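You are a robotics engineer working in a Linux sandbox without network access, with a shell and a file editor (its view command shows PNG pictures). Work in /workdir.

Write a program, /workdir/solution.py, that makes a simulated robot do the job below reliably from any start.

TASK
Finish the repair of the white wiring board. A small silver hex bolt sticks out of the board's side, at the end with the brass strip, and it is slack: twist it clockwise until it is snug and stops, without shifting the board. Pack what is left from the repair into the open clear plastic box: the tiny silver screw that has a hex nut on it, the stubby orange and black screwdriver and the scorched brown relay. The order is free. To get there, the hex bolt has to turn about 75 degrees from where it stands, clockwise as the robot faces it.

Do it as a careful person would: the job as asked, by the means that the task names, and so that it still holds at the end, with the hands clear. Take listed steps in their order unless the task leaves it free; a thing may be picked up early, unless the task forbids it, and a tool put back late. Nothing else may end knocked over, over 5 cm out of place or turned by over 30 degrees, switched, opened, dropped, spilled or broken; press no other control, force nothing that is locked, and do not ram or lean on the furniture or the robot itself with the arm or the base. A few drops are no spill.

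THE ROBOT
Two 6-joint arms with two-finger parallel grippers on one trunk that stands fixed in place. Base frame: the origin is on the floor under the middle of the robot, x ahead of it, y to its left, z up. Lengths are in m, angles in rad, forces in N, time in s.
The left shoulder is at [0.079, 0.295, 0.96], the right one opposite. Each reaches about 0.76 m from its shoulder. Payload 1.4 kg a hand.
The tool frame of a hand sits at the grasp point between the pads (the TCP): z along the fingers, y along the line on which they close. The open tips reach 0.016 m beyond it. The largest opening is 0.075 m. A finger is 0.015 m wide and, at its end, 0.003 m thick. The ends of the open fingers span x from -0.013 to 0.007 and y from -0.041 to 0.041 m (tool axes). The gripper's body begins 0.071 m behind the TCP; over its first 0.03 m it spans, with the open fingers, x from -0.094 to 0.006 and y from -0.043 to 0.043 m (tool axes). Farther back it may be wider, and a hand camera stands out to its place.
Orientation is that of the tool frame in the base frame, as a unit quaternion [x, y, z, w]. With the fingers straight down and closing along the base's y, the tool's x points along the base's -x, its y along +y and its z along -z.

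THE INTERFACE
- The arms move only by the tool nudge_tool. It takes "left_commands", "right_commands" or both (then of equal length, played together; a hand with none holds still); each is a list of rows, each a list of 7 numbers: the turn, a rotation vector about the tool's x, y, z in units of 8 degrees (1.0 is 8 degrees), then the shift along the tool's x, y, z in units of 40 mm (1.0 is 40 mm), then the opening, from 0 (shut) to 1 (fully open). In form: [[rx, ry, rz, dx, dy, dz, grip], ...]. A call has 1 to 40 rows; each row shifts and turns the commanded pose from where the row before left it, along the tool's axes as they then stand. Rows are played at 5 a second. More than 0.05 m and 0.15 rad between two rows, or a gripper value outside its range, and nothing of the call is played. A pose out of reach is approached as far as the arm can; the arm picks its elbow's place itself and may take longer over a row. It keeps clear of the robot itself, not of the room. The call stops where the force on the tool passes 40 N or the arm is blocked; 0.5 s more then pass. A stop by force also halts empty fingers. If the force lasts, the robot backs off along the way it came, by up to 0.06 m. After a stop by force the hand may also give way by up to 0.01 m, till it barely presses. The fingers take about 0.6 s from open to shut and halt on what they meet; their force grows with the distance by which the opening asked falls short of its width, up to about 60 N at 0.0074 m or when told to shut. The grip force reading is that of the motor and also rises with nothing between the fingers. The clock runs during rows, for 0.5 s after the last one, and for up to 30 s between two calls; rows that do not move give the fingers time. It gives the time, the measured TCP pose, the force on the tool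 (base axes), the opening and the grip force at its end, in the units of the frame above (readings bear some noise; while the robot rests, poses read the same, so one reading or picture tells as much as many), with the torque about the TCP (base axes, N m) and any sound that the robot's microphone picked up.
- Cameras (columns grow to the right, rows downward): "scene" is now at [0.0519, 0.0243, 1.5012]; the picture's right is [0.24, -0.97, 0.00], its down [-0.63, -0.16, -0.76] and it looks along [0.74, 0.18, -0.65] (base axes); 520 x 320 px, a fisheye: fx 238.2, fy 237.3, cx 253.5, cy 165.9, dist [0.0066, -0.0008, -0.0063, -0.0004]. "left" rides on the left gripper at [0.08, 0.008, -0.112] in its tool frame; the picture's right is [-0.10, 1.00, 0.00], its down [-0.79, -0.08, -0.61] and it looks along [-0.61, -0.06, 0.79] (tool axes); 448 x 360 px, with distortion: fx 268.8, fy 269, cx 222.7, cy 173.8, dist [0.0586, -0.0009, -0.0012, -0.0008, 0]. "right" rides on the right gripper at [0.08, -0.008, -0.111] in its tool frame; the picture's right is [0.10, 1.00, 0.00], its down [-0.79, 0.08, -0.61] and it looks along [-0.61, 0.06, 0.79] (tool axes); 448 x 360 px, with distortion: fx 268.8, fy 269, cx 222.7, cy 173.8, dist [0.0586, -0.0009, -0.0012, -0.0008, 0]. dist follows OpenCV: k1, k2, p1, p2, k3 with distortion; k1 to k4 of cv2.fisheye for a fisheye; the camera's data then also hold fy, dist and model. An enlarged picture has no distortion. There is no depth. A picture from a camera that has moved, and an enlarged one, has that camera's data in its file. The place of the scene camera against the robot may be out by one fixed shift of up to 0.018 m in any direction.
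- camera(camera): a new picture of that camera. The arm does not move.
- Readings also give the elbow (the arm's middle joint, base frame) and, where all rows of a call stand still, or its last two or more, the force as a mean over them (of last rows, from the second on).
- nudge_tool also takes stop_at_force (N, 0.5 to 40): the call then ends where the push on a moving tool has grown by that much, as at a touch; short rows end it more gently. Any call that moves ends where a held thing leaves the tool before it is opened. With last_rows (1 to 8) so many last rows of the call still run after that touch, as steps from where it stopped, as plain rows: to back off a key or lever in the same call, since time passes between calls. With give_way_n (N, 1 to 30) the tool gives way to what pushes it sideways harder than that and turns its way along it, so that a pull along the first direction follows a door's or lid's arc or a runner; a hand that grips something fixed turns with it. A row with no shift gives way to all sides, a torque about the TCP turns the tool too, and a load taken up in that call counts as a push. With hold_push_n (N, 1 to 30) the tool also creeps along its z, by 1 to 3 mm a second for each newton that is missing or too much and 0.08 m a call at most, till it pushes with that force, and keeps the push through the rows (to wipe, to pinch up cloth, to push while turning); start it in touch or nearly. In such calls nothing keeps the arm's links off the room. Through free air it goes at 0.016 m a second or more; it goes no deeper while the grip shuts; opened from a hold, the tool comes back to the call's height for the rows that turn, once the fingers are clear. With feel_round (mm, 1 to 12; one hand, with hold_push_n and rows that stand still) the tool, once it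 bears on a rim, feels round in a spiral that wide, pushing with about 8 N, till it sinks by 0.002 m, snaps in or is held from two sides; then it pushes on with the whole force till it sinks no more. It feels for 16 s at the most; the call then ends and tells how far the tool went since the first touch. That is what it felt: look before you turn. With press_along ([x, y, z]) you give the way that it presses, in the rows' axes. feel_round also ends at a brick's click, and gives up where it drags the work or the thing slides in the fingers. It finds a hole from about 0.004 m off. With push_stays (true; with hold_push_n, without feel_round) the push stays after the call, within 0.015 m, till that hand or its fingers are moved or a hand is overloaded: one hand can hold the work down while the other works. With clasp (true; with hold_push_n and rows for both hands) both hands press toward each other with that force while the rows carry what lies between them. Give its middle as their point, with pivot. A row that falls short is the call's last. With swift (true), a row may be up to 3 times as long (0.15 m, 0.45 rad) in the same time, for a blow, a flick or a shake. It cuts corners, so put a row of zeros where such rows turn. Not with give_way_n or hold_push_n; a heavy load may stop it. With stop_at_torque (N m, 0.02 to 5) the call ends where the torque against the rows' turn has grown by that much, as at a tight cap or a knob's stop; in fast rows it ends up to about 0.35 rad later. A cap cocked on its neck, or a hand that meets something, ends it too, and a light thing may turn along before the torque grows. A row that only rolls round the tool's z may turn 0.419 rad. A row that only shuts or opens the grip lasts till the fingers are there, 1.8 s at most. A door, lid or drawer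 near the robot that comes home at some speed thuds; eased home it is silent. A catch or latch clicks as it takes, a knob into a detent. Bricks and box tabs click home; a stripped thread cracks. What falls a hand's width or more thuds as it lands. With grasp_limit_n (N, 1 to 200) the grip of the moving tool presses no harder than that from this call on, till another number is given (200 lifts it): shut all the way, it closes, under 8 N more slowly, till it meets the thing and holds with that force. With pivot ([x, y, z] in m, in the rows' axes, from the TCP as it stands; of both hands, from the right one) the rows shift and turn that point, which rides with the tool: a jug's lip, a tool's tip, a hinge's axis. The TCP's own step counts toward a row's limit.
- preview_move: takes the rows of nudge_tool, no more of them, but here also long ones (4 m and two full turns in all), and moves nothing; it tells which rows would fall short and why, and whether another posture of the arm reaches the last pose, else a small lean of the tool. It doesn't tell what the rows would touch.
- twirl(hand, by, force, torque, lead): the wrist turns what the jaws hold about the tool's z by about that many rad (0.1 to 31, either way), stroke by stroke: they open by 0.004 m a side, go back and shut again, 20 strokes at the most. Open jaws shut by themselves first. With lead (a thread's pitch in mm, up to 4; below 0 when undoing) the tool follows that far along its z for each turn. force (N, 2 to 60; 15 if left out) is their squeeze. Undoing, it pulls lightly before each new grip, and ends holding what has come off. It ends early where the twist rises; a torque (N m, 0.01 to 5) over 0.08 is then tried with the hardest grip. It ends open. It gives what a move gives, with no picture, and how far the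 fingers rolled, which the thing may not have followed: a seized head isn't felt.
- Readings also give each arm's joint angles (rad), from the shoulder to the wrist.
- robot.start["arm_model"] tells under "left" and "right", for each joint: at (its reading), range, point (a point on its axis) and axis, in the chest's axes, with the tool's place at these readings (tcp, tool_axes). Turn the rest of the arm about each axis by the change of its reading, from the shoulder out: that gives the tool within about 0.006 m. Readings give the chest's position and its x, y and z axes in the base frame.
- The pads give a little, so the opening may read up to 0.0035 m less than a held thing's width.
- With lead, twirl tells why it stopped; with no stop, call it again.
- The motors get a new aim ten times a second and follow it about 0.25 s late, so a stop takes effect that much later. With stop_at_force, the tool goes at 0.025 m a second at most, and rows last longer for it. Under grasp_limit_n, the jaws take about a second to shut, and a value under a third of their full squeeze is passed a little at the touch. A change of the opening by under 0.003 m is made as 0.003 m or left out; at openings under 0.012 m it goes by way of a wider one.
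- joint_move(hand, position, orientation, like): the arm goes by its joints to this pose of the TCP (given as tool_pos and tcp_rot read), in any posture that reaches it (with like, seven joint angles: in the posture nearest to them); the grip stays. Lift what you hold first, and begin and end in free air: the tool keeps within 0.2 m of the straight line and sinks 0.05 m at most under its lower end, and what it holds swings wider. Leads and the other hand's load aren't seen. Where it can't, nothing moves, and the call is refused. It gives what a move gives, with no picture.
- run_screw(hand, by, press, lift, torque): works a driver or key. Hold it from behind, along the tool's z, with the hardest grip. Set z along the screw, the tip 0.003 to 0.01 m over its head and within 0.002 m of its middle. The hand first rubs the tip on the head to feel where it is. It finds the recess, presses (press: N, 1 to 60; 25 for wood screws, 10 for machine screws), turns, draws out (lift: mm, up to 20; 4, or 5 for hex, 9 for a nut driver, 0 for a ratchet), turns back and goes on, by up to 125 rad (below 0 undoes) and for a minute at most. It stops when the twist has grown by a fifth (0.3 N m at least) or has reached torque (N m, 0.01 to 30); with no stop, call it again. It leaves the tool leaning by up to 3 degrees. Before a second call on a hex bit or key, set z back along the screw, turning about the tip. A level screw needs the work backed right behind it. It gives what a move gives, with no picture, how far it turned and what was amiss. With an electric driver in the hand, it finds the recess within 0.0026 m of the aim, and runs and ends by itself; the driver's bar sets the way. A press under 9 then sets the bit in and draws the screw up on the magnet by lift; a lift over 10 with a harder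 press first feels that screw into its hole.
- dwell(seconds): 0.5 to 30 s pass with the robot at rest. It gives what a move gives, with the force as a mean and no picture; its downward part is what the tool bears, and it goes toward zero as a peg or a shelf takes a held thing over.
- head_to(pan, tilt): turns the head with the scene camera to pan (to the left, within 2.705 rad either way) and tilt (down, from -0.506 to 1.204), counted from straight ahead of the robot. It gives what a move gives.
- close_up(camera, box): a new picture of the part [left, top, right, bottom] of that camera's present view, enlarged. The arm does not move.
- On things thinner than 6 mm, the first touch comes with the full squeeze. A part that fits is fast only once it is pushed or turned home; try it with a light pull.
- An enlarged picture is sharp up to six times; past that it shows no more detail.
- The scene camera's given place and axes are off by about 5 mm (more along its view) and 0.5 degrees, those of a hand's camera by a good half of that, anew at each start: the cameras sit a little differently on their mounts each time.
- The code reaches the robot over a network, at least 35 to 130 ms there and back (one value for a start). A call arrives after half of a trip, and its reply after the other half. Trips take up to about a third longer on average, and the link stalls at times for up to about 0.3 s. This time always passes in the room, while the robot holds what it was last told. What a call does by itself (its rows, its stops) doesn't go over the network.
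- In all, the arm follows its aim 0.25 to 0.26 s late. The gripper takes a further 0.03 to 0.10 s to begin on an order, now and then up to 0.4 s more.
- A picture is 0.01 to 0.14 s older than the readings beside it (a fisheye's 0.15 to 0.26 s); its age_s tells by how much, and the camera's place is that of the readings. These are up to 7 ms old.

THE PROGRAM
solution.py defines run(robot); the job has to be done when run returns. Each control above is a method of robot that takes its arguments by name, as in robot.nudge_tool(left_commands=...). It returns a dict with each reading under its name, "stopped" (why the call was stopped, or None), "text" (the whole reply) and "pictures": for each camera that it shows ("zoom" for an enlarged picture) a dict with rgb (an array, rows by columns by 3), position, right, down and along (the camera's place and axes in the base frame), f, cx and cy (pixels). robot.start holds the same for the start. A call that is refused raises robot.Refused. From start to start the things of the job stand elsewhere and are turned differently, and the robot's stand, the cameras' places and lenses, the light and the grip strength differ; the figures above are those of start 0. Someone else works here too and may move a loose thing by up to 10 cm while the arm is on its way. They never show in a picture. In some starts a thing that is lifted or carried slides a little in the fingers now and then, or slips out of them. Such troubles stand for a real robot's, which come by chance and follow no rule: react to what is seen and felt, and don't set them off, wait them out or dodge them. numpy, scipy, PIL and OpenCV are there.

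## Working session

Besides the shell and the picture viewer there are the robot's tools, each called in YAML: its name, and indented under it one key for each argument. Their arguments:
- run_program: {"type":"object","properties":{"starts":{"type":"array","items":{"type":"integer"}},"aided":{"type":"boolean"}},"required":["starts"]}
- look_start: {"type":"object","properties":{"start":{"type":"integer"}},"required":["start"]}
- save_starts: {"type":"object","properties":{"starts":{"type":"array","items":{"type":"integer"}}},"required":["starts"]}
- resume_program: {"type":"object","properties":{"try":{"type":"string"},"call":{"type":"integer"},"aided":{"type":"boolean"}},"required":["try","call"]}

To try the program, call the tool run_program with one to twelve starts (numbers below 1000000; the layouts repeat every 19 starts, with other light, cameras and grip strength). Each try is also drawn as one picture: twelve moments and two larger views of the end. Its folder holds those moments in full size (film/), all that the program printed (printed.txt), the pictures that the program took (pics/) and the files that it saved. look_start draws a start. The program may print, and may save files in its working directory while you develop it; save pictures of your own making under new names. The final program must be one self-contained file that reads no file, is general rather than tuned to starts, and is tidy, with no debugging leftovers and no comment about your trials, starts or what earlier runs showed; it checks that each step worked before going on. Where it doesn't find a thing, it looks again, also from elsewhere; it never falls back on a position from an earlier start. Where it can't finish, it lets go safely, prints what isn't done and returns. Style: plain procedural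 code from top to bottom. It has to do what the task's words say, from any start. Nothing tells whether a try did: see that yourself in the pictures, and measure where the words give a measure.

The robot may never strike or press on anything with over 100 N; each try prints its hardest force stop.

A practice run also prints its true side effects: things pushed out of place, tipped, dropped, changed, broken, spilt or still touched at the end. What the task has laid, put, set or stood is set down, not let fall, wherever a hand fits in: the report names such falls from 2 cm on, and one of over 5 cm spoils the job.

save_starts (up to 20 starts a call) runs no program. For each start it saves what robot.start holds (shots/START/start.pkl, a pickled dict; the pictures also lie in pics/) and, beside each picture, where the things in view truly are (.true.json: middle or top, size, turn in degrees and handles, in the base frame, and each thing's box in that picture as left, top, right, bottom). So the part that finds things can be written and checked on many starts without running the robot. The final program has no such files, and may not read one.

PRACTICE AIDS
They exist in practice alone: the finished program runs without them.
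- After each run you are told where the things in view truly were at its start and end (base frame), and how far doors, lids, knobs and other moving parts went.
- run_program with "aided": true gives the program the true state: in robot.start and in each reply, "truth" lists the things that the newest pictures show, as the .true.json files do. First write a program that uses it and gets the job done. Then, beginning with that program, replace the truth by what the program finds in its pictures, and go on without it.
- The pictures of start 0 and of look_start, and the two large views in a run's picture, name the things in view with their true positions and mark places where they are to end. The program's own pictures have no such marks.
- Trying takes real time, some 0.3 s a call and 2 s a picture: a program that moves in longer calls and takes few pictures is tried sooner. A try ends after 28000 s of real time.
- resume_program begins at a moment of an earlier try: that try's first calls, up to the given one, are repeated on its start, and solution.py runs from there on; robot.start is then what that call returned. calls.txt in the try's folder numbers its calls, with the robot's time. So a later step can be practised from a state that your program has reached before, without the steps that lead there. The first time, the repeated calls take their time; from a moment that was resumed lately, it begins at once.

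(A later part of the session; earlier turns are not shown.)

```bash
cd /workdir && cat p3_pic.py p5_see.py p5b_things.py
```

```text
# ---------------------------------------------------------------- pictures

# The outline of a finger's straight edge near its tip, as thickness and height.
FINGER_OUTLINE = np.array([[0.0, 0.002], [0.0, 0.0153], [0.0026, 0.016], [0.0075, -0.0105], [0.0135, -0.024]])


def view_of(picture):
    return {"rgb": picture["rgb"].astype(np.float32), "pos": np.array(picture["position"]), "f": picture["f"],
            "axes": np.c_[picture["right"], picture["down"], picture["along"]],
            "centre": np.array([picture["cx"], picture["cy"]])}


def posed(view, pos, axes):
    """The view of a hand's camera with the tool at this pose."""
    return {**view, "pos": pos + axes @ view["pos"], "axes": axes @ view["axes"]}


def project(view, points):
    local = (points - view["pos"]) @ view["axes"]
    return local[..., :2] / np.maximum(local[..., 2:], 0.001) * view["f"] + view["centre"]


def rays(view, pixels):
    return np.insert((pixels - view["centre"]) / view["f"], 2, 1.0, -1) @ view["axes"].T


def on_level(view, pixels, height):
    """Where the rays of these pixels meet a level plane."""
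    way = rays(view, pixels)
    return view["pos"] + way * (height - view["pos"][2]) / np.minimum(way[..., 2:], -0.01)


def sample(image, pixels):
    flat = pixels.reshape(-1, pixels.shape[-2], 2).astype(np.float32)
    return cv2.remap(image, flat, None, cv2.INTER_LINEAR).reshape(pixels.shape[:-1] + image.shape[2:])


def blur(image, sigma):
    return cv2.GaussianBlur(image.astype(np.float32), (0, 0), sigma)


def disc(size):
    return cv2.getStructuringElement(cv2.MORPH_ELLIPSE, (size, size))


def grow(mask, size):
    return cv2.dilate(mask.astype(np.uint8), disc(size)) > 0


def along_outline(corners, count):
    """Points along each side of a plane outline, and the unit vectors across it."""
    sides = np.diff(corners, axis=0)
    points = corners[:-1, None] + sides[:, None] * np.linspace(0.1, 0.9, count)[:, None]
    across = sides[:, ::-1] * [1, -1] / np.linalg.norm(sides, axis=1, keepdims=True)
    return points.reshape(-1, 2), np.repeat(across, count, 0)


def contrast(view, image, points, across):
    """How much a picture changes across each of these points."""
    change = sample(image, project(view, points + across)) - sample(image, project(view, points - across))
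    return np.linalg.norm(change, axis=-1)


def take(job, camera, middle, width):
    """An enlarged picture round a pixel of the camera's present view."""
    size, span = ((520, 320), (width, width)) if camera == "scene" else ((448, 360), (width, 0.8 * width))
    corner = np.clip(np.array(middle) - np.array(span) / 2, 0, np.array(size) - span)
    box = np.round(np.r_[corner, corner + span]).astype(int).tolist()
    return view_of(job["robot"].close_up(camera=camera, box=box)["pictures"]["zoom"])


def look(job, hand, point=None, width=448):
    """A picture from a hand's camera, aimed at a point, and placed where the hand is believed to be."""
    eye = posed(job["eye"][hand], *true_pose(job, hand))
    middle = eye["centre"] if point is None else project(eye, point)
    return {**take(job, hand, middle, width), "pos": eye["pos"], "axes": eye["axes"]}


def fit_mount(views, openings, rng):
    """How far a camera sits off its given place, from the finger tips in its pictures; and how sure that is."""
    flat, across = along_outline(FINGER_OUTLINE, 7)

    def cost(shifts, reach):
        total = 0
        for view, opening in zip(views, openings):
            image = blur(np.log(view["rgb"] + 20), 1500 * reach)
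            for side in (-1, 1):
                points = np.c_[np.full(len(flat), 0.006), side * (flat[:, 0] + opening / 2), flat[:, 1]]
                step = np.c_[np.zeros(len(flat)), side * across[:, 0], across[:, 1]] * reach
                total += np.tanh(contrast(view, image, points - shifts[:, None], step) / 0.6).mean(1)
        return -total / (2 * len(views))

    rough = search(lambda shifts: cost(shifts, 0.0009), [-0.016] * 3, [0.016] * 3, rng, 12000)[0]
    shift, value = search(lambda shifts: cost(shifts, 0.0004), rough - 0.002, rough + 0.002, rng)
    return shift, -value


def park(job, hand):
    """Takes the hand to the robot's side, out of the scene camera's way."""
    yaw = 2.0 * SIDE[hand]
    travel(job, hand, shoulder(hand) + 0.33 * heading(yaw) + 0.03 * UP, attitude(yaw, 0.0, 0.0), step=0.045)


def set_up_hand(job, hand):
    """Measures where a hand's camera sits against its finger tips, with the light room behind them."""
    start = job["robot"].start
    pos, axes = read_pose({"reply": start}, hand)
    eye = posed(view_of(start["pictures"][hand]), -axes.T @ pos, axes.T)
    for bearing in (0.2, 0.9, 1.6):
        yaw = bearing * SIDE[hand]
        travel(job, hand, shoulder(hand) + 0.38 * heading(yaw) + 0.1 * UP, attitude(yaw, 1.05, 0.0), step=0.045)
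        views, openings = [], []
        for width in (0.07, 0.03):
            openings.append(set_opening(job, hand, width))
            views.append({**take(job, hand, (226, 150), 200), "pos": eye["pos"], "axes": eye["axes"]})
        shift, sureness = fit_mount(views, openings, job["rng"])
        note('mount', hand, shift * 1000, sureness)
        if sureness > 0.6:
            job["eye"][hand] = {**eye, "pos": eye["pos"] + shift}
            return
    raise Failed("the %s camera does not show its finger tips" % hand)
# ---------------------------------------------------------------- the table and the board

BOARD_SIZE = np.array([0.4, 0.25])


def level_view(eye, corner, shape, height=TABLE):
    """A camera that looks straight down from the eye and shows a level plane cell by cell, x down and y across."""
    return {"pos": eye, "axes": np.array([[0.0, 1, 0], [1, 0, 0], [0, 0, -1]]), "f": (eye[2] - height) / MAP_CELL,
            "centre": (eye[:2] - corner)[::-1] / MAP_CELL, "rgb": np.zeros((*shape, 3), np.float32),
            "seen": np.zeros(shape, bool)}


def warp(image, view, onto):
    """An image of one view as another from the same place would show it."""
    def matrix(v):
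        return np.array([[v["f"], 0, v["centre"][0]], [0, v["f"], v["centre"][1]], [0, 0, 1]]) @ v["axes"].T
    return cv2.warpPerspective(image.astype(np.float32), matrix(onto) @ np.linalg.inv(matrix(view)),
                               onto["seen"].shape[::-1])


def evened(top):
    """The view with the light evened out, so that the dark table top is a grey of brightness one all over."""
    rgb, seen = top["rgb"][::6, ::6], top["seen"][::6, ::6]
    grey, light = rgb.mean(2), np.log(rgb + 0.5)
    dull = seen & (np.ptp(rgb, axis=2) < 0.35 * grey + 4) & (grey > 6)
    usual = np.median(light[dull & (grey < 1.6 * np.percentile(grey[dull], 35))], axis=0)
    level = np.zeros_like(light)
    for _ in range(4):
        weight = (dull & (np.abs((light - usual - level).mean(2)) < 0.4))[..., None].repeat(3, 2)
        level = blur(weight * (light - usual), 9) / (blur(weight, 9) + 0.01)
    return {**top, "rgb": top["rgb"] / cv2.resize(np.exp(usual + level), top["seen"].shape[::-1])}


def stitch(views):
    """One view from above out of several from the same place, with the table at a brightness of one."""
    top = level_view(views[0]["pos"], MAP_CORNER, MAP_SHAPE)
    for view in views:
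        rgb, seen = warp(view["rgb"], view, top), warp(np.ones(view["rgb"].shape[:2]), view, top) > 0.999
        both = seen & top["seen"] & (np.abs(rgb.mean(2) - 70) < 55)
        gain = np.median(top["rgb"][both].sum(1) / rgb[both].sum(1)) if both.sum() > 300 else 1.0
        top["rgb"][seen & ~top["seen"]] = gain * rgb[seen & ~top["seen"]]
        top["seen"] |= seen
    return evened(top)


def hues(rgb):
    """How warm each pixel is, and where between red (0) and yellow (1)."""
    red, green, blue = np.moveaxis(blur(rgb, 0.8), -1, 0)
    return (red - blue) / (red + blue + 0.3), (green - blue) / np.maximum(red - blue, 0.05)


def laid(points, places):
    """Points of a thing for rows of places (x, y, yaw) on the table."""
    return placed(points, np.insert(places[:, :2], 2, TABLE, 1), turn(places[:, 2:3] * UP))


def find_board(top, rng):
    """The board's place (its bolt's x and y, its yaw), and how far off the camera's height is by its size."""
    near, left = BOARD_SIDE, BOARD_LEFT
    far, right = near + BOARD_SIZE[0], left - BOARD_SIZE[1]
    flat, across = along_outline(np.array([[near, left], [near, right], [far, right], [far, left], [near, left]]), 25)
    edge, outward = np.insert(flat, 2, BOARD_THICKNESS, 1), np.insert(across, 2, 0.0, 1)
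    brass = np.linspace([0.04, 0.0, 0.03], [0.04, -0.21, 0.03], 10)
    rail = np.linspace([0.09, -0.045, 0.04], [0.26, -0.045, 0.04], 8)
    light = np.log(top["rgb"] + 0.3)
    warmth, hue = hues(top["rgb"])
    pale = (light[..., 2] > 1.0) & (warmth < 0.03)
    yellow = (warmth > 0.15) & (hue > 0.5) & grow(pale, 21)
    parts = [(blur(pale, 5), (edge - 0.009 * outward)[::2]), (blur(yellow, 5), brass),
             (blur(top["seen"] & (light[..., 2] < 0.7), 5), np.r_[(edge + 0.018 * outward)[25::3], rail])]

    def rough(places):
        return -sum(sample(image, project(top, laid(points, places))).mean(1) for image, points in parts)

    place, value = min((search(rough, [0.2, -0.5, yaw - 0.4], [0.8, 0.4, yaw + 0.4], rng, 9000)
                        for yaw in np.linspace(-1.2, 1.2, 5)), key=lambda found: found[1])
    note('board', -value)
    if value > -1.6:
        raise Failed("the wiring board is not in the picture")
    facing = ((top["pos"] - laid(edge, place[None])[0]) * (outward @ turn(place[2] * UP).T)).sum(1) > 0
    edge[facing, 2] = 0.0
    image = blur(light[..., 2] + 1.5 * (light[..., 2] - light[..., 0]), 1.0)

    def fine(rows):
        inner, outer = (sample(image, project(top, laid(edge + gap * outward, rows) - rows[:, 3:, None] * UP))
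                        for gap in (-0.001, 0.001))
        return -np.tanh(inner - outer).mean(1)

    span = np.array([0.012, 0.012, 0.03, 0.035])
    best = search(fine, np.append(place, 0) - span, np.append(place, 0) + span, rng, 9000, 10)[0]
    return best[:3], best[3]


def standing_out(top):
    """Where something other than the bare table shows, and where the gaps between its slats do."""
    light = np.log(blur(top["rgb"].mean(2), 0.7) + 0.15)
    ground = cv2.medianBlur(np.clip(60 * light + 120, 0, 255).astype(np.uint8), 15) / 60 - 2
    tint = np.ptp(cv2.medianBlur(top["rgb"], 5), axis=2) / np.exp(light)
    things = cv2.morphologyEx(((light > 0.95) | ((tint > 0.45) & (light > -0.3))).astype(np.uint8), cv2.MORPH_OPEN,
                              disc(7)) > 0
    return things, (np.abs(light - ground) > 0.3) & ~grow(things | ~top["seen"], 13)


# ---------------------------------------------------------------- where a hand truly is

def hidden(job, hand, view):
    """The part of a hand camera's picture that shows the gripper, what it holds, or the robot's plate."""
    pos, axes = true_pose(job, hand)
    fingers = finger_points(job["reply"][hand + "_grip_width"] + 0.0)
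    inner = fingers * [1, 0, 1] + np.sign(fingers) * [0, 1, 0] * job["reply"][hand + "_grip_width"] / 2
    solids = [np.r_[fingers, inner][np.r_[fingers, inner][:, 1] * side > 0] for side in (-1, 1)]
    solids += [np.array([[x, y, z] for x in (-0.1, 0.006) for y in (-0.075, 0.075) for z in (-0.058, -0.12)]),
               job["load"][hand]]
    mask = np.zeros(view["rgb"].shape[:2], np.uint8)
    for solid in filter(len, solids):
        cv2.fillConvexPoly(mask, cv2.convexHull(project(view, placed(solid, pos, axes)).astype(np.int32)), 1)
    return grow(mask, 13)


def from_above(job, hand, view, height=TABLE):
    """A hand camera's picture turned to look straight down, without the parts that don't show the table."""
    reach = min(2.6 * (view["pos"][2] - height), 0.42)
    top = level_view(view["pos"], view["pos"][:2] - reach, (int(2 * reach / MAP_CELL),) * 2, height)
    cells = spots_of(top, height) - view["pos"]
    top["seen"] = ((warp(~hidden(job, hand, view), view, top) > 0.999) & (cells @ view["axes"][:, 2] > 0.02)
                   & (np.linalg.norm(cells[..., :2], axis=-1) < reach))
    top["seen"] &= ~behind_plate(job, hand, view["pos"], cells + view["pos"])
    top["rgb"] = warp(view["rgb"], view, top)
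    return evened(top)


def behind_plate(job, hand, eye, points):
    """Whether the robot's plate lies between an eye and points below it."""
    centre, _, half = PLATE
    shift = job["error"][hand][0]
    covered = False
    for level in (centre[2] + half[2], centre[2] - half[2]):
        part = (eye[..., 2:] - level - shift[2]) / (eye - points)[..., 2:]
        crossing = (eye + part * (points - eye) - shift)[..., :2]
        covered = covered | ((np.abs(crossing) < half[:2] + 0.012).all(-1) & (part[..., 0] > 0))
    return covered


def locate(job, hand, view, doubt):
    """Sets the hand's error so that the table's gaps in its picture lie on those of the map; gives the view."""
    top = from_above(job, hand, view)
    spots = spots_of(top)[standing_out(top)[1]][::3]
    spots = spots[job["bare"][map_cells(spots)]]
    if len(spots) < 100:
        return None
    spots = job["rng"].choice(spots, 500)
    hub = spots.mean(0)
    (pos, axes), (read, read_axes) = true_pose(job, hand), read_pose(job, hand)

    def moved(changes, point):
        return hub + changes[:, :3] + turn(changes[:, 3:]) @ (point - hub)

    def cost(changes, lines, count):
        eye, way = moved(changes, view["pos"])[:, None], (spots[:count] - view["pos"]) @ turn(-changes[:, 3:])
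        cells = ((eye + way * (TABLE - eye[..., 2:]) / way[..., 2:])[..., :2] - MAP_CORNER) / MAP_CELL
        jump = (((moved(changes, pos) - pos) / doubt) ** 2).sum(1)
        twist = turn_vector(turn(changes[:, 3:]) @ axes @ read_axes.T)
        return 0.01 * (jump + (twist ** 2).sum(1) / 0.07 ** 2) - sample(lines, cells[..., ::-1]).mean(1)

    span = np.r_[np.full(3, 2 * doubt + 0.005), 0.14, 0.14, 0.12]
    found = []
    for _ in range(3):
        best = search(lambda changes: cost(changes, job["lines"][0], 150), -span, span, job["rng"], 7000)[0]
        near = np.array([0.006, 0.006, 0.005, 0.03, 0.03, 0.02])
        found.append(search(lambda changes: cost(changes, job["lines"][1], 500), best - near, best + near,
                            job["rng"], 1800, 12))
    best, value = min(found, key=lambda one: one[1])
    note('locate', np.array([-v for _, v in found]) * 100, (moved(best[None], pos)[0] - read) * 1000,
         np.degrees(turn_vector(turn(best[3:]) @ axes @ read_axes.T)))
    if value > -0.3:
        return None
    job["error"][hand] = moved(best[None], pos)[0] - read, read_axes.T @ turn(best[3:]) @ axes
    return {**view, "pos": moved(best[None], view["pos"])[0], "axes": turn(best[3:]) @ view["axes"]}


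# ---------------------------------------------------------------- finding the things

def lathed(height, *profile):
    """Points on a round body that lies along x, from its radii at places along it."""
    angles = np.linspace(0, 2 * np.pi, 14, endpoint=False)
    return np.array([[x, radius * np.cos(a), height + radius * np.sin(a)] for x, radius in profile for a in angles])


def cuboid(xs, ys, zs):
    return np.array([[x, y, z] for x in xs for y in ys for z in zs])


def relay_shape(width, height):
    return [(cuboid((-0.0175, 0, 0.0175), (-width / 2, 0, width / 2), (0, height)), (0, 1, 0, 0)),
            (cuboid((0.0175, 0.0245), (0.003 - width / 2, width / 2 - 0.003), (0.003, height - 0.003)), (0, 0, 0.4, 0))]


# Each way that a thing can rest, as convex parts with how orange, brown, shiny and grey they look.
SHAPES = {
    "screwdriver": [[(lathed(0.0165, (-0.022, 0.009), (-0.019, 0.0145), (-0.014, 0.017)), (1, 0, 0, 0)),
                     (lathed(0.0165, (-0.014, 0.017), (-0.003, 0.0175), (0.018, 0.0125)), (-0.3, -0.1, 0, 0.3)),
                     (lathed(0.0165, (0.018, 0.0125), (0.025, 0.0145), (0.03, 0.012)), (1, 0, 0, 0)),
                     (lathed(0.0165, (0.03, 0.003), (0.054, 0.003)), (0, 0, 1.5, 0)),
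                     (lathed(0.0165, (0.054, 0.003), (0.073, 0.001)), (0, 0, 0, 0))]],
    "relay": [relay_shape(0.028, 0.022), relay_shape(0.022, 0.028),
              [(cuboid((-0.014, 0, 0.014), (-0.011, 0.011), (0, 0.038)), (0, 1, 0, 0))]],
    "screw": [[(lathed(0.0, (0.0, 0.0055), (0.014, 0.0055))[:, ::-1], (0, 0, 1, 0))]]}
SCREW_HEAD = 0.012


def points_of(shape):
    return np.vstack([points for points, _ in shape])


def thin_light(rgb, size):
    """By how much, in the logarithm, things narrower than the size are lighter than their surroundings."""
    return cv2.morphologyEx(np.log(blur(rgb[..., 2], 0.6) + 0.4), cv2.MORPH_TOPHAT, disc(size))


def looks_of(top):
    """How orange, brown, shiny and grey each cell looks, from -1 to 1; zero where it is not seen."""
    warmth, hue = hues(top["rgb"])
    light = np.log(top["rgb"][..., :2].sum(2) + 0.1)
    glare = np.clip((np.log(top["rgb"][..., 2] + 0.1) - 0.1) / 0.5, 0, 1)
    warm = np.minimum((warmth - 0.2 + 0.15 * glare) / 0.08, (0.3 - np.abs(hue - 0.34)) / 0.06)
    shiny = np.minimum(cv2.dilate(thin_light(top["rgb"], 13), disc(3)) / 0.2 - 1, (0.15 - warmth) / 0.08)
    brown = np.maximum(np.minimum(warm, (1.7 - light) / 0.2), glare * (warmth < 0.25) - 1)
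    orange = np.maximum(np.minimum(warm, (light - 0.8) / 0.3), glare - 1)
    looks = np.dstack([orange, brown, shiny, (0.17 - np.abs(warmth)) / 0.08])
    return (np.clip(looks, -1, 1) * top["seen"][..., None]).astype(np.float32)


def paint(canvas, outlines, shape, order):
    """Draws a thing's parts from far to near, inside a margin that must not look like it."""
    margin = -0.4 * np.max([look for _, look in shape], 0) * [1, 1, 0, 0]
    hulls = [cv2.convexHull(outline) for outline in outlines]
    cv2.polylines(canvas, hulls, True, margin.tolist(), 7, shift=4)
    for i in order:
        cv2.fillConvexPoly(canvas, hulls[i], shape[i][1], shift=4)


def fit_shape(top, looks, shape, guess, span, rng, count):
    """The place near a guess where a thing's painted likeness fits the picture best, and how well."""
    corners = project(top, laid(points_of(shape), guess + span * cuboid((-1, 1), (-1, 1), np.linspace(-1, 1, 9))))
    low, high = corners.min((0, 1)).astype(int) - 6, corners.max((0, 1)).astype(int) + 6
    patch = cv2.warpAffine(looks, np.c_[np.eye(2), -low], tuple((high - low).tolist()))
    middles = np.array([points.mean(0) for points, _ in shape])

    def cost(places):
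        outlines = [((project(top, laid(points, places)) - low) * 16).astype(np.int32) for points, _ in shape]
        orders = np.argsort(-np.linalg.norm(laid(middles, places) - top["pos"], axis=-1))
        values = []
        for order, *parts in zip(orders, *outlines):
            canvas = np.zeros_like(patch)
            paint(canvas, parts, shape, order)
            values.append(-np.vdot(canvas, patch) / cv2.norm(canvas, cv2.NORM_L1))
        return np.array(values)

    place, value = search(cost, guess - span, guess + span, rng, count, 9)
    return place, -value


def find_solid(top, name, area, rng):
    """The screwdriver or the relay among the warm patches of an area: its shape, place and likeness."""
    looks = looks_of(top)
    patches = (blur(looks[..., int(name == "relay")], 1.5) > 0.3) & area
    _, _, stats, middles = cv2.connectedComponentsWithStats(patches.astype(np.uint8))
    found = [(None, None, 0.0)]
    for middle in middles[1:][stats[1:, 4] > (250 if name == "relay" else 100)]:
        guess, reach = np.append(on_level(top, middle, TABLE + 0.015)[:2], 0), 0.012 if name == "relay" else 0.032
        shape = SHAPES[name][0]
        found.append((shape, *fit_shape(top, looks, shape, guess, np.array([reach, reach, 3.4]), rng, 700)))
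    shape, place, likeness = max(found, key=lambda one: one[2])
    if likeness < 0.42:
        return None
    found = [(shape, *fit_shape(top, looks, shape, place + [0, 0, angle], np.array([0.008, 0.008, 0.3]), rng, 300))
             for shape in SHAPES[name] for angle in np.arange(0, 6, np.pi / 2 if name == "relay" else 6)]
    shape, place, likeness = max(found, key=lambda one: one[2] + 0.04 * (one[0] is SHAPES[name][0]))
    note(name, np.array([f[2] for f in found]) * 100)
    return {"shape": shape, "place": place, "likeness": likeness}


def find_screw(top, area):
    """The screw, as the small light disc that stands most alone on the dark table."""
    light = cv2.medianBlur(np.clip(50 * np.log(top["rgb"] + 0.3) + 100, 0, 255).astype(np.uint8), 7) / 50 - 2
    ring = cv2.circle(np.zeros((33, 33), np.uint8), (16, 16), 13, 1, 5)
    around = cv2.dilate(np.where(top["seen"], light.mean(2), 0), ring)
    score = blur(light.min(2), 2.5) - around - np.maximum(around - 0.9, 0)
    score *= area & (ndimage.distance_transform_edt(np.pad(top["seen"], 1))[1:-1, 1:-1] > 9.5)
    row, column = np.unravel_index(score.argmax(), score.shape)
    note('screw', score.max(), (score * (cv2.circle(np.ones(score.shape), (int(column), int(row)), 20, 0, -1))).max())
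    if score[row, column] < 0.07:
        return None
    rows, columns = np.mgrid[row - 9:row + 10, column - 9:column + 10]
    weight = np.clip(light.min(2)[rows, columns] - around[row, column], 0, 0.6 * score[row, column]) + 1e-9
    middle = np.array([np.average(columns, weights=weight), np.average(rows, weights=weight)])
    return {"shape": SHAPES["screw"][0], "place": np.append(on_level(top, middle, TABLE + SCREW_HEAD)[:2], 0),
            "likeness": score[row, column]}


def rim_points(margin):
    """Points round the rim of the box, moved outward by the margin."""
    angles = (np.arange(24) + 0.5) * np.pi / 12
    outward = np.c_[np.cos(angles), np.sin(angles)]
    corners = np.sign(outward) * (BOX_HALF - BOX_CORNER) + outward * (BOX_CORNER + margin)
    ring = np.r_[corners, corners[:1]]
    length = np.r_[0, np.cumsum(np.linalg.norm(np.diff(ring, axis=0), axis=1))]
    flat = np.array([np.interp(np.linspace(0, length[-1], 70, endpoint=False), length, values) for values in ring.T])
    return np.insert(flat.T, 2, BOX_HEIGHT, 1)


def fit_rim(top, guesses, span, rng):
    """The place near one of the guesses where a thin light rim shows best with the table behind it, and how well."""
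    light = np.log(blur(top["rgb"].mean(2), 0.7) + 0.3)
    layers = np.dstack([light, colourless(top)]).astype(np.float32)
    rings = [rim_points(margin) for margin in (-0.01, -0.004, -0.0015, 0.0025)]

    def cost(places, guess):
        inner, first, second, outer = (sample(layers, project(top, laid(ring, places))) for ring in rings)
        ridge = np.maximum(first, second)[..., 0] - np.maximum(inner, outer)[..., 0]
        edge, shown = second[..., 0] - outer[..., 0], second[..., 1] * outer[..., 1]
        fit = ((np.tanh(ridge / 0.12) + np.tanh(edge / 0.3)) * shown).mean(1) / 2
        haze = np.percentile(np.where(inner[..., 1] > 0.5, inner[..., 0], 0.5), 35, axis=1)
        return np.maximum(np.abs(haze - 0.5) - 0.3, 0) + 0.015 * (((places - guess) / span) ** 2).sum(1) - fit

    place, value = min((search(lambda places: cost(places, guess), guess - span, guess + span, rng, 700)
                        for guess in guesses), key=lambda one: one[1], default=(None, 0.0))
    return place, -value


def colourless(top):
    rgb = blur(top["rgb"], 1.0)
    return ~grow(~top["seen"] | (np.ptp(rgb, axis=2) > 0.35 * rgb.mean(2) + 0.1), 5)


def find_box(top, area, rng):
    """The place of the clear box in an area of a view from above, and how well its rim fits there."""
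    rim = blur(np.tanh(thin_light(top["rgb"], 11) / 0.15) * colourless(top), 2.0)[::3, ::3]
    level, yaws, scores = TABLE + BOX_HEIGHT, np.arange(0, np.pi, 0.07), []
    scale = top["f"] / (top["pos"][2] - level) / 3
    for yaw in yaws:
        pattern = np.zeros((81, 81), np.float32)
        for margin, weight in ((-0.012, -0.5), (-0.002, 1.0), (0.007, -0.7)):
            cells = np.round(40 + scale * rim_points(margin) @ turn(-yaw * UP)).astype(int)
            pattern[cells[:, 0], cells[:, 1]] = weight
        scores.append(np.where(area[::3, ::3], cv2.filter2D(rim, -1, pattern), -99))
    best = np.max(scores, 0)
    peaks = np.argwhere((best == cv2.dilate(best, disc(11))) & (best > -99))
    peaks = peaks[np.argsort(-best[tuple(peaks.T)])[:12]]
    guesses = np.c_[on_level(top, 3.0 * peaks[:, ::-1], level)[:, :2], yaws[np.argmax(scores, 0)[tuple(peaks.T)]]]
    return fit_rim(top, guesses, np.array([0.007, 0.007, 0.08]), rng)


# ---------------------------------------------------------------- the survey

def spots_of(top, height=TABLE):
    """Where each cell of a view from above lies on a level plane."""
    return on_level(top, np.moveaxis(np.indices(top["seen"].shape)[::-1], 0, -1), height)


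def covered(top, solids):
    """The cells of a view that convex solids hide."""
    mask = np.zeros(top["seen"].shape, np.uint8)
    for solid in solids:
        cv2.fillConvexPoly(mask, cv2.convexHull(project(top, solid).astype(np.int32)), 1)
    return mask > 0


def corners_of(block):
    centre, yaw, half = block
    return centre + (half * cuboid((-1, 1), (-1, 1), (-1, 1))) @ turn(-yaw * UP)


def work_area(job, spots):
    """The part of the table beside the board that the left hand can get at."""
    head, yaw = job["board"]
    beside = ((spots - head) @ turn(yaw * UP))[..., :2].min(-1) > 0.03
    return beside & (np.linalg.norm((spots - shoulder("left"))[..., :2], axis=-1) < 0.78)


def find_thing(job, top, name, area, in_box_too=False):
    """One of the three things in a view from above, leaving out what the others hide."""
    others = [block for other, thing in job["things"].items() if other != name for block in blocks_of(thing)]
    top = {**top, "seen": top["seen"] & ~covered(top, map(corners_of, others))}
    if name != "screw":
        return find_solid(top, name, area, job["rng"])
    return find_screw(top, area & ~covered(top, map(corners_of, board_blocks(job)[1:] + [box_block(job)] * (not in_box_too))))


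def survey(job):
    """Maps the table with the scene camera, and finds the board, the box, the things and all else that is on it."""
    views = [take(job, "scene", (x, y), 100) for y in (110, 200) for x in (130, 220, 310, 400)]
    if "eye lift" not in job:
        job["eye lift"] = find_board(stitch(views), job["rng"])[1]
    top = stitch([{**view, "pos": view["pos"] + job["eye lift"] * UP} for view in views])
    place = find_board(top, job["rng"])[0]
    job["board"] = np.append(place[:2], TABLE + BOARD_THICKNESS / 2), place[2]
    spots = spots_of(top)
    area = work_area(job, spots)
    place, likeness = find_box(top, area, job["rng"])
    note('survey', job["eye lift"] * 1000, np.r_[job["board"][0][:2] * 1000, np.degrees(job["board"][1])], 'box', place * [1000, 1000, 57.3], likeness)
    if likeness < 0.4:
        raise Failed("the clear box is not in the picture")
    job["box"], job["things"] = (np.append(place[:2], TABLE), place[2]), {}
    for name in SHAPES:
        thing = None if job["held"] and job["held"]["name"] == name else find_thing(job, top, name, area)
        if thing and (name != "screw" or thing["likeness"] > 0.22):
            job["things"][name] = thing
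    note('things', *[x for n, t in job["things"].items() for x in (n, t["place"] * [1000, 1000, 57.3], t["likeness"])])
    note_survey(job, top)
    shaded = behind_plate(job, "left", top["pos"], spots) | ~top["seen"]
    known = covered(top, map(corners_of, known_blocks(job)[1:]))
    table = block_distance(spots - 0.02 * UP, board_blocks(job)[0]) < -0.01
    things, lines = standing_out(top)
    things &= table & ~grow(known, 21) & ~grow(shaded, 31)
    job["clutter"] = MAP_CELL * (ndimage.distance_transform_edt(~things) - ndimage.distance_transform_edt(things))
    job["bare"] = table & ~grow(known | shaded | things, 9)
    job["lines"] = [blur(lines & job["bare"], 4.5) * 3.2, blur(lines & job["bare"], 1.3) * 1.25]
    job["shaded"] = shaded
```

```bash
cd /workdir && cat p6_pack.py p6b_do.py p8_run.py dev.py
```

```text
# ---------------------------------------------------------------- planning a grasp and a release

# The point to grip, how far inside the pads' edges it has to lie, the quarter turns at which the fingers may
# close, how far off these and how far off level they may be, and the widths that show that the thing is held.
GRIPS = {"screwdriver": {"point": (-0.001, 0, 0.0165), "margin": 0.008, "quarters": (0, 2), "skew": 0.2,
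                         "slope": 0.45, "widths": (0.02, 0.042), "force": 60},
         "relay": {"point": (0, 0, 0.012), "margin": 0.005, "quarters": (0, 1, 2, 3), "skew": 0.2, "slope": 0.2,
                   "widths": (0.017, 0.048), "force": 25},
         "screw": {"point": (0, 0, 0.01), "margin": 0.005, "quarters": (0,), "skew": 3.2, "slope": 0.15,
                   "widths": (0.0015, 0.017), "force": 15}}
SLACK, RELEASE_GAP = 0.018, 0.007
HIGH, LOW = 0.08, 0.035


def hand_points(opening):
    """Finger points for each of several openings."""
    points = finger_points(0.0)
    return points + np.sign(points) * [0, 0.5, 0] * np.asarray(opening)[..., None, None]


def grasp_of(name, thing, rows):
    """Tool poses round a thing, its points in the tool once the fingers have shut, and its width between them."""
    quarter, skew, pitch, slope, x, z = rows.T
    yaw = thing["place"][2] + quarter * np.pi / 2
    axes = attitude(yaw + skew, pitch, slope)
    points = np.vstack([part[::len(part) // 19 * 2 + 1] for part, _ in thing["shape"]]) - GRIPS[name]["point"]
    arms = points @ turn(-thing["place"][2] * UP)
    across = (arms @ axes)[..., 1]
    load = arms @ (axes if name == "screw" else attitude(yaw, pitch, slope)) + np.c_[x, 0 * x, z][:, None]
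    load[..., 1] -= (load[..., 1].max(1) + load[..., 1].min(1))[:, None] / 2
    middle = np.c_[-x, (across.max(1) + across.min(1)) / 2, -z]
    pos = laid(np.array([GRIPS[name]["point"]]), thing["place"][None])[0] + (axes @ middle[..., None])[..., 0]
    return pos, axes, load, np.ptp(across, axis=1)


def hover_over(job, pos, axes, lift, floor=TABLE):
    """A place above the given one from which the hand's camera has a good view down."""
    eye = pos + axes @ job["eye"]["left"]["pos"]
    return pos + UP * np.maximum(lift, floor + 0.075 + 0.55 * lift - eye[..., 2])[..., None]


def grasp_cost(job, name, rows):
    grip, thing = GRIPS[name], job["things"][name]
    pos, axes, _, width = grasp_of(name, thing, rows)
    _, skew, pitch, slope, x, z = rows.T
    blocks, high = known_blocks(job, name), hover_over(job, pos, axes, HIGH)
    fingers = placed(hand_points(width + SLACK), pos, axes)
    total = 3 * shortfall(fingers[..., 2].min(1) - TABLE, 0.005)
    total += 2 * shortfall(room_distance(job, "left", fingers, blocks[1:]), 0.012)
    total += sum(3 * shortfall(gap, grip["margin"]) for gap in (0.006 - x, TIP - z, (x + 0.02 - z) / 1.4))
    for at, room in ((pos, 0.02), ((pos + high) / 2, 0.03), (high, 0.035)):
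        gap = room_distance(job, "left", placed(body_points("left"), at, axes), blocks)
        total += shortfall(gap, room) + 3 * shortfall(gap, room / 2) + arm_cost(job, "left", at, axes) / 2
        total += 0.7 * behind_plate(job, "left", at + axes @ job["eye"]["left"]["pos"], pos)
    return total + 0.25 * pitch ** 2 + 0.3 * (slope / grip["slope"]) ** 2 + 0.3 * (skew / grip["skew"]) ** 2


def release_of(job, load, grip_axes, rows):
    """Tool poses that hold a load just above a spot of the box's floor, turned and tilted from how it lay."""
    x, y, gap, angle, nod, lean = rows.T
    centre, yaw = job["box"]
    level = np.arctan2(-grip_axes[..., 0, 1], grip_axes[..., 1, 1])
    axes = attitude(yaw + angle, nod, lean) @ DOWNWARD @ turn(-level[..., None] * UP) @ grip_axes
    pos = centre + np.c_[x, y, BOX_BOTTOM + gap] @ turn(-yaw * UP)
    return pos - UP * (load @ np.swapaxes(axes, -1, -2))[..., 2].min(-1)[..., None], axes


def release_cost(job, name, load, grip_axes, rows):
    pos, axes = release_of(job, load, grip_axes, rows)
    x, y, gap, _, nod, lean = rows.T
    fingers = placed(hand_points(np.ptp(load[..., 1], axis=-1) + RELEASE_GAP), pos, axes)
    carried, body = placed(load, pos, axes), placed(body_points("left"), pos, axes)
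    inside = np.concatenate([fingers, carried], 1)
    walls = pit_distance(job, inside).min(1)
    total = 2 * shortfall(walls, 0.012) + 3 * shortfall(walls, 0.005)
    total += 3 * shortfall(fingers[..., 2].min(1) - TABLE - BOX_BOTTOM, 0.006)
    walls = np.maximum(pit_distance(job, body), block_distance(body, box_block(job))).min(1)
    total += 2 * shortfall(walls, 0.014)
    blocks = [block for block in known_blocks(job, name) if block_distance(block[0], box_block(job)) > 0]
    total += 2 * shortfall(room_distance(job, "left", body, blocks), 0.025)
    for thing in job["packed"].values():
        room = np.min([block_distance(inside, block) for block in blocks_of(out_of_box(job, thing))], 0).min(1)
        total += 0.3 * shortfall(room, 0.012) + 0.4 * shortfall(room, 0.004)
    total += arm_cost(job, "left", pos, axes) + arm_cost(job, "left", over_box(job, load, pos, axes), axes)
    lowest = (load @ np.swapaxes(grip_axes, -1, -2))[..., 2]
    fall = carried[..., 2].mean(1) - TABLE - BOX_BOTTOM - lowest.mean(-1) + lowest.min(-1)
    total += 0.15 * (fall / 0.008) ** 2 + 0.15 * (nod ** 2 + lean ** 2)
    return total + (0.0 if job["packed"] else 0.6 * shortfall(np.abs(x), 0.05))


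def over_box(job, load, pos, axes):
    """The place above a release at which the load and the fingers are well clear of the rim."""
    lowest = np.minimum(placed(load, pos, axes)[..., 2].min(-1), pos[..., 2] - TIP)
    return hover_over(job, pos + UP * (TABLE + BOX_HEIGHT + 0.025 - lowest)[..., None], axes, 0.0, TABLE + BOX_HEIGHT)


def out_of_box(job, thing):
    """A thing whose place is kept relative to the box, with its place on the table."""
    centre, yaw = job["box"]
    return {**thing, "place": np.append(centre[:2], yaw) + turn(yaw * UP) @ thing["place"]}


def into_box(job, thing):
    """A thing with its place counted from the box's."""
    centre, yaw = job["box"]
    return {**thing, "place": (thing["place"] - np.append(centre[:2], yaw)) @ turn(yaw * UP)}


def release_bounds(job):
    centre, yaw = job["box"]
    toward = centre - shoulder("left")
    ahead = np.arctan2(toward[1], toward[0]) - yaw
    return [(-0.06, 0.06), (-0.025, 0.025), (0.003, 0.03), (ahead - 2.2, ahead + 2.2), (-0.9, 0.9), (-0.6, 0.6)]


def plan_grasp(job, name):
    """The grasp that suits both the thing's place and the box, and its cost."""
    grip, thing = GRIPS[name], job["things"][name]

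    def cost(rows):
        _, axes, load, _ = grasp_of(name, thing, rows[:, :6])
        return grasp_cost(job, name, rows[:, :6]) + release_cost(job, name, load, axes, rows[:, 6:])

    plans = []
    for quarter in grip["quarters"]:
        bounds = [(quarter, quarter), (-grip["skew"], grip["skew"]), (-0.7, 1.0), (-grip["slope"], grip["slope"]),
                  (-0.014, 0.003), (-0.006, 0.013)]
        if search(lambda rows: grasp_cost(job, name, rows), *np.transpose(bounds), job["rng"], 600)[1] < 8:
            plans.append(evolve(cost, bounds + release_bounds(job), job["rng"]))
    row, value = min(plans, key=lambda plan: plan[1], default=(np.zeros(12), np.inf))
    return row[None, :6], value


def plan_release(job, name, grip_axes):
    """Where and how to set the held thing down in the box."""
    load = job["load"]["left"]
    row, value = min((evolve(lambda rows: release_cost(job, name, load, grip_axes, rows), release_bounds(job),
                             job["rng"]) for _ in range(3)), key=lambda plan: plan[1])
    note('release plan', row * [1000, 1000, 1000, 57.3, 57.3, 57.3], value)
    if value > 15:
        raise Failed("the hand cannot set the %s down in the box" % name)
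    return row[None]


# ---------------------------------------------------------------- packing

def look_down(job, doubt, height):
    """The left hand's view from above on a level plane, after measuring by the table where the hand is."""
    view = look(job, "left")
    return from_above(job, "left", locate(job, "left", view, doubt) or view, height)


def align(job, expected, seen, what):
    """Corrects the hand's place by where a thing shows, unless that is so far off that it must have moved."""
    note('align', what, (seen - expected) * [1000, 1000, 57.3])
    if np.linalg.norm((expected - seen)[:2]) > 0.022 or abs(expected[2] - seen[2]) > 0.22:
        raise Failed("the %s is no longer where it was" % what)
    shift, twist = job["error"]["left"]
    job["error"]["left"] = shift + np.append((expected - seen)[:2], 0), twist


def sight_thing(job, name, doubt):
    thing, top = job["things"][name], look_down(job, doubt, TABLE + SCREW_HEAD)
    if name == "screw":
        near = np.linalg.norm(spots_of(top, TABLE + SCREW_HEAD)[..., :2] - thing["place"][:2], axis=-1) < 0.03
        found = find_screw(top, near)
        place, likeness = (found["place"], 1.0) if found else (None, 0.0)
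    else:
        place, likeness = fit_shape(top, looks_of(top), thing["shape"], thing["place"], np.array([0.028, 0.028, 0.3]),
                                    job["rng"], 900)
    note_sight(job, top, thing["shape"], place, likeness)
    if likeness < 0.36:
        raise Failed("the %s is no longer where it was" % name)
    align(job, thing["place"], place, name)
    thing["place"][2] = place[2]


def sight_box(job, whole):
    """Checks the hand's place by the rim: with the whole box in view, or from close above it."""
    (centre, yaw), top = job["box"], look_down(job, 0.01 if whole else 0.004, TABLE + BOX_HEIGHT)
    expected = np.append(centre[:2], yaw)
    if whole:
        near = np.linalg.norm((spots_of(top, TABLE + BOX_HEIGHT) - centre)[..., :2], axis=-1) < 0.12
        place, likeness = find_box(top, near, job["rng"])
    else:
        place, likeness = fit_rim(top, [expected], np.array([0.007, 0.007, 0.02]), job["rng"])
    note_sight(job, top, [(rim_points(0), 0)], place, likeness)
    if likeness > 0.15:
        place[2] = wrapped(place[2], np.pi, yaw - np.pi / 2)
        align(job, expected, place, "box")
        job["box"] = centre, place[2]
    elif whole:
        raise Failed("the box is no longer where it was")


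def lower(job, pos, axes):
    """Goes gently down to a true pose, eases off if something stops the hand, and gives the height that is left."""
    move(job, "left", pos, axes, tries=1, step=0.008)
    now, now_axes = true_pose(job, "left")
    if now[2] - pos[2] > 0.0055:
        move(job, "left", now + UP * (now[2] - pos[2] - 0.002), now_axes, tries=1)
    elif np.linalg.norm(now - pos) > 0.002:
        move(job, "left", pos, axes, tries=1)
    return now[2] - pos[2]


def holds(job, name):
    low, high = GRIPS[name]["widths"]
    return job["opening"]["left"] == 0 and low < job["reply"]["left_grip_width"] < high


def pick_up(job, name, row):
    """Goes down to a thing in two stages with a look at each, grips it and lifts it."""
    thing = job["things"][name]

    def pose(lift=None):
        pos, axes = (value[0] for value in grasp_of(name, thing, row)[:2])
        return pos if lift is None else hover_over(job, pos, axes, lift), axes

    opening = grasp_of(name, thing, row)[3][0] + SLACK
    set_opening(job, "left", max(opening, 0.055))
    travel(job, "left", *pose(HIGH))
    try:
        sight_thing(job, name, 0.012)
        move(job, "left", *pose(LOW), tries=2)
        sight_thing(job, name, 0.004)
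        set_opening(job, "left", opening)
        pos, axes = pose()
        move(job, "left", pos + 0.025 * UP, axes, within=0.002, tries=2, step=0.012)
        if lower(job, pos, axes) > 0.009:
            raise Failed("the fingers have met something beside the %s" % name)
        note_truth(job, name, *pose())
        set_opening(job, "left", 0.0, grasp_limit_n=GRIPS[name]["force"])
        note('grip', job["reply"]["left_grip_width"] * 1000)
        if not holds(job, name):
            set_opening(job, "left", opening)
            raise Failed("the fingers have missed the %s" % name)
        job["load"]["left"] = grasp_of(name, thing, row)[2][0]
        job["held"] = {**job["things"].pop(name), "name": name, "pose": pose()}
    finally:
        move(job, "left", *pose(HIGH), tries=1, step=0.015)


def let_go(job):
    """Opens the fingers just enough to be free of what they hold."""
    set_opening(job, "left", job["reply"]["left_grip_width"] + RELEASE_GAP + 0.002)
    job["robot"].dwell(seconds=0.5)
    job["load"]["left"], job["held"] = NO_LOAD, None


def put_in_box(job):
    """Carries the held thing over the box, looks at the rim, and sets the thing down on the box's floor."""
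    held, load = job["held"], job["load"]["left"]
    name, (grip_pos, grip_axes) = held["name"], held["pose"]
    row = plan_release(job, name, grip_axes)

    def pose(above):
        pos, axes = (value[0] for value in release_of(job, load, grip_axes, row))
        return over_box(job, load, pos, axes) if above else pos, axes

    rim = laid(rim_points(0.0), np.append(job["box"][0][:2], job["box"][1])[None])[0]
    travel(job, "left", *plan_view(job, rim, np.ones(len(rim)), pose(True))[:2], step=0.025)
    sight_box(job, True)
    travel(job, "left", *pose(True), step=0.02)
    sight_box(job, False)
    pos, axes = pose(False)
    try:
        move(job, "left", pos + UP * (BOX_HEIGHT + 0.01 - row[0, 2]), axes, within=0.002, step=0.012)
        if lower(job, pos + UP * 0.028, axes) > 0.008:
            raise Failed("the hand has met the rim of the box")
        lower(job, pos, axes)
        note_truth(job, name, pos, axes)
        if not holds(job, name):
            raise Failed("the %s has slipped from the fingers" % name)
        let_go(job)
        note_truth(job, name, pos, axes)
        along = axes @ grip_axes.T @ heading(held["place"][2])
        job["packed"][name] = into_box(job, {**held, "place": np.append(pos[:2], np.arctan2(along[1], along[0]))})
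    finally:
        move(job, "left", *pose(True), tries=1, step=0.012)


def put_back(job):
    """Sets the held thing down where it was picked up."""
    pos, axes = job["held"]["pose"]
    travel(job, "left", pos + UP * HIGH, axes)
    for height in (0.04, 0.02, 0.002):
        if lower(job, pos + UP * height, axes) > 0.006:
            break
    let_go(job)
    move(job, "left", pos + UP * HIGH, axes, tries=1)


def plan_view(job, spots, weights, liked=None):
    """A pose, if possible near a liked one, from which the left camera shows the spots; and how well it shows each."""
    eye, blocks = job["eye"]["left"], known_blocks(job)
    points = np.r_[finger_points(job["reply"]["left_grip_width"]), body_points("left"), job["load"]["left"]]
    free = blur(np.pad(~hidden(job, "left", posed(eye, *true_pose(job, "left")))[20:-20, 20:-20], 20), 10)

    def shown(pos, axes):
        at = (pos + axes @ eye["pos"])[:, None]
        distance = np.linalg.norm(spots - at, axis=-1)
        sharp = np.clip(((at - spots)[..., 2] / distance - 0.45) / 0.2, 0, 1) * np.clip(4 - distance / 0.09, 0, 1)
        return sample(free, project(eye, (spots - pos[:, None]) @ axes)) * sharp * ~behind_plate(job, "left", at, spots)

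    def cost(rows):
        pos, axes = rows[:, :3], attitude(*rows[:, 3:].T)
        gap = room_distance(job, "left", placed(points, pos, axes), blocks)
        total = arm_cost(job, "left", pos, axes) + 4 * shortfall(gap, 0.04) - shown(pos, axes) @ weights / weights.sum()
        if liked:
            total += 10 * ((pos - liked[0]) ** 2).sum(1) + 0.3 * ((axes - liked[1]) ** 2).sum((1, 2))
        return 1 + total

    x, y, _ = np.average(spots, 0, weights)
    bounds = [(x - 0.25, x + 0.25), (y - 0.25, y + 0.25), (TABLE + 0.06, TABLE + 0.24), (-2.8, 3.6), (-0.7, 1.0), (-0.6, 0.6)]
    row = min((evolve(cost, bounds, job["rng"]) for _ in range(3)), key=lambda plan: plan[1])[0]
    pos, axes = row[:3], attitude(*row[3:])
    note('view', row * [1000, 1000, 1000, 57.3, 57.3, 57.3], shown(pos[None], axes[None])[0] @ weights / weights.sum())
    return pos, axes, shown(pos[None], axes[None])[0]


def look_for(job, name):
    """Searches with the hand's camera: where the thing was lost, where the head cannot see, then all round."""
    spots = np.c_[np.mgrid[0.08:0.8:0.02, -0.3:0.85:0.02].reshape(2, -1).T]
    spots = np.insert(spots, 2, TABLE, 1)
    spots = spots[work_area(job, spots) & (np.linalg.norm(spots - job["box"][0], axis=1) < 0.4)]
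    near = np.exp(-(np.linalg.norm(spots - job["lost"].get(name, job["box"][0]), axis=1) / 0.13) ** 2)
    weights = (0.01 + near) * (0.01 + job["shaded"][map_cells(spots)] + 0.3 * (name in job["lost"]))
    set_opening(job, "left", FULL_OPENING)
    for _ in range(6):
        pos, axes, shown = plan_view(job, spots, weights)
        weights *= 1 - 0.97 * shown
        travel(job, "left", pos, axes)
        top = look_down(job, 0.012, TABLE + SCREW_HEAD)
        thing = find_thing(job, top, name, work_area(job, spots_of(top)), True)
        note_sight(job, top, *((thing["shape"], thing["place"], thing["likeness"]) if thing else (None, None, 0)))
        if thing and thing["likeness"] > 0.14:
            return thing
    raise Failed("the %s is nowhere to be seen" % name)


def sort_things(job):
    """Books what was seen in the box as packed, and what was seen near it on the table as not packed."""
    for name, thing in list(job["things"].items()):
        gap = block_distance(np.append(thing["place"][:2], TABLE + 0.02), box_block(job))
        if gap < 0:
            job["packed"][name] = into_box(job, job["things"].pop(name))
        elif gap < 0.12:
            job["packed"].pop(name, None)
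        elif name in job["packed"]:
            del job["things"][name]


def pick_next(job, names):
    """Picks up the first of these things that is easy to get at, or else the easiest."""
    if not any(name in job["things"] for name in names):
        job["things"][names[0]] = look_for(job, names[0])
        sort_things(job)
    plans = {}
    for name in filter(job["things"].__contains__, names):
        plans[name] = plan_grasp(job, name)
        note('grasp plan', name, plans[name][0][0] * [1, 57.3, 57.3, 57.3, 1000, 1000], plans[name][1])
        if plans[name][1] < 3.5:
            break
    if plans:
        name = min(plans, key=lambda name: plans[name][1])
        job["tries"][name] += 1
        if plans[name][1] > 14:
            raise Failed("the hand cannot get at the %s" % name)
        pick_up(job, name, plans[name][0])


def pack_things(job):
    """Packs one thing after another, with a fresh survey before each and after the last."""
    for _ in range(7):
        try:
            park(job, "left")
            survey(job)
            sort_things(job)
            names = [name for name in SHAPES if name not in job["packed"] and job["tries"][name] < 5]
            if not job["held"] and not names:
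                break
            if not job["held"]:
                pick_next(job, sorted(names, key=lambda name: job["tries"][name] // 2))
            if job["held"]:
                put_in_box(job)
        except Failed as trouble:
            print("Trying again, as", trouble)
            if job["held"] and not holds(job, job["held"]["name"]):
                job["lost"][job["held"]["name"]] = true_pose(job, "left")[0] * [1, 1, 0] + TABLE * UP
                job["load"]["left"], job["held"] = NO_LOAD, None
    if job["held"]:
        put_back(job)
    park(job, "left")


# ---------------------------------------------------------------- the job

def run(robot):
    job = {"robot": robot, "reply": robot.start, "rng": np.random.default_rng(0), "eye": {},
           "opening": dict.fromkeys(SIDE, FULL_OPENING), "load": dict.fromkeys(SIDE, NO_LOAD),
           "error": dict.fromkeys(SIDE, (np.zeros(3), np.eye(3))), "clutter": np.ones(MAP_SHAPE),
           "things": {}, "packed": {}, "lost": {}, "held": None, "tries": dict.fromkeys(SHAPES, 0)}
    robot.head_to(pan=0.3, tilt=0.98)
    for hand in SIDE:
        set_up_hand(job, hand)
        park(job, hand)
    pack_things(job)
    print('packed', list(job["packed"]))
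# ---- dev wrapper
import pickle, time
LOG=[];TAG=[''];TIMES={}
def note(*a): a[0]=='way' and a[1]<3 or a[0] in('board','screwdriver','relay','screw') or print(*[np.round(x).astype(int) if isinstance(x,np.ndarray) else round(float(x),2) if isinstance(x,(float,np.floating)) else x for x in a])
B0=[]
def note_bolt(job,swing,flats,stroke,gain,turned,offset):
    R=turn(job['board'][1]*UP);b=truth('hex bolt')
    if b: B0.append(np.array(b['centre']))
    print('sw %.0f fl %.0f st %.0f gain %.1f sum %.1f off'%tuple(np.degrees([swing,flats%SIXTH,stroke,gain,turned])),(offset@R*1000).round(1),*((b['now'],((B0[-1]-B0[0])@R*1000).round()) if b else ()))
NM={'screwdriver':'stubby screwdriver','relay':'scorched relay','screw':'spare screw with nut'}
SHOTS=[];VERB=[1]
def _pic(top): return np.clip(top['rgb']**0.8*62,0,255).astype(np.uint8)*np.where(top['seen'],1,0.55)[...,None]
def note_survey(job,top):
    o=_pic(top).astype(np.uint8).copy()
    for P in [laid(p,t['place'][None])[0] for t in job['things'].values() for p,_ in t['shape']]+[laid(rim_points(0),np.r_[job['box'][0][:2],job['box'][1]][None])[0]]:
        cv2.polylines(o,[cv2.convexHull((project(top,P)*16).astype(np.int32))],True,(0,255,0),1,cv2.LINE_AA,4)
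    c=project(top,(job['box'][0]+job['board'][0]+0.2*heading(job['board'][1]))/2+0.18*heading(job['board'][1]+1.57))
    cv2.imwrite('survey%02d.jpg'%len(LOG),o[::-1,::-1,::-1]);SHOTS.append(cv2.resize(cv2.getRectSubPix(o,(560,560),tuple(map(float,c))),(300,300),interpolation=cv2.INTER_AREA)[::-1,::-1])
def note_sight(job,top,shape,place,likeness):
    o=_pic(top).astype(np.uint8).copy();c=project(top,true_pose(job,'left')[0]*[1,1,0]+[0,0,0.72])
    if place is not None:
        for p,_ in shape:
            P=project(top,laid(p,place[None])[0]);cv2.polylines(o,[cv2.convexHull((P*16).astype(np.int32))],True,(0,255,0),1,cv2.LINE_AA,4);c=P.mean(0)
    o=cv2.getRectSubPix(o,(300,300),tuple(map(float,c)))[::-1,::-1].copy();cv2.putText(o,'%d: %.2f'%(len(LOG),likeness),(3,15),0,0.5,(255,255,0));SHOTS.append(o)
def note_truth(job,name,pos,axes):
    P,A=true_pose(job,'left');print('  at',((P-pos)*1000).round(1),np.degrees(turn_vector(A@axes.T)).round(),job['reply']['left_force'],job['reply']['left_grip_width'],'#%d'%len(LOG))
def tag(t): TAG[0]=t
class Rec:
    def __init__(s,r): s.r=r;s.start=r.start;s.Refused=r.Refused;s.last=r.start;LOG.append(('start','start',{},r.start,None))
    def __getattr__(s,n):
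        def f(**kw):
            t=time.time();r=getattr(s.r,n)(**kw);TIMES[n]=TIMES.get(n,0)+time.time()-t;r['real']=time.time()-t
            if 'left_tool_pos' in r: s.last=r
            LOG.append((TAG[0],n,kw,{k:v for k,v in r.items() if k!='text' or n=='preview_move' or r['stopped']},{k:v for k,v in s.last.items() if k not in('pictures','text','truth','arm_model')}));return r
        return f
def truth(n):
    for e in LOG[::-1]:
        for t in e[3].get('truth',[]):
            if t['name']==n: return t
np.set_printoptions(precision=4,suppress=True,linewidth=200)
_run=run
def run(robot):
    t=time.time()
    try: _run(Rec(robot))
    finally:
        if SHOTS: cv2.imwrite('shots.jpg',np.vstack([np.hstack((SHOTS+[SHOTS[0]*0]*6)[i:i+6]) for i in range(0,len(SHOTS),6)])[...,::-1])
        pickle.dump(LOG,open('log.pkl','wb'));print('real s',round(time.time()-t),{k[:5]:round(v) for k,v in TIMES.items()})
```

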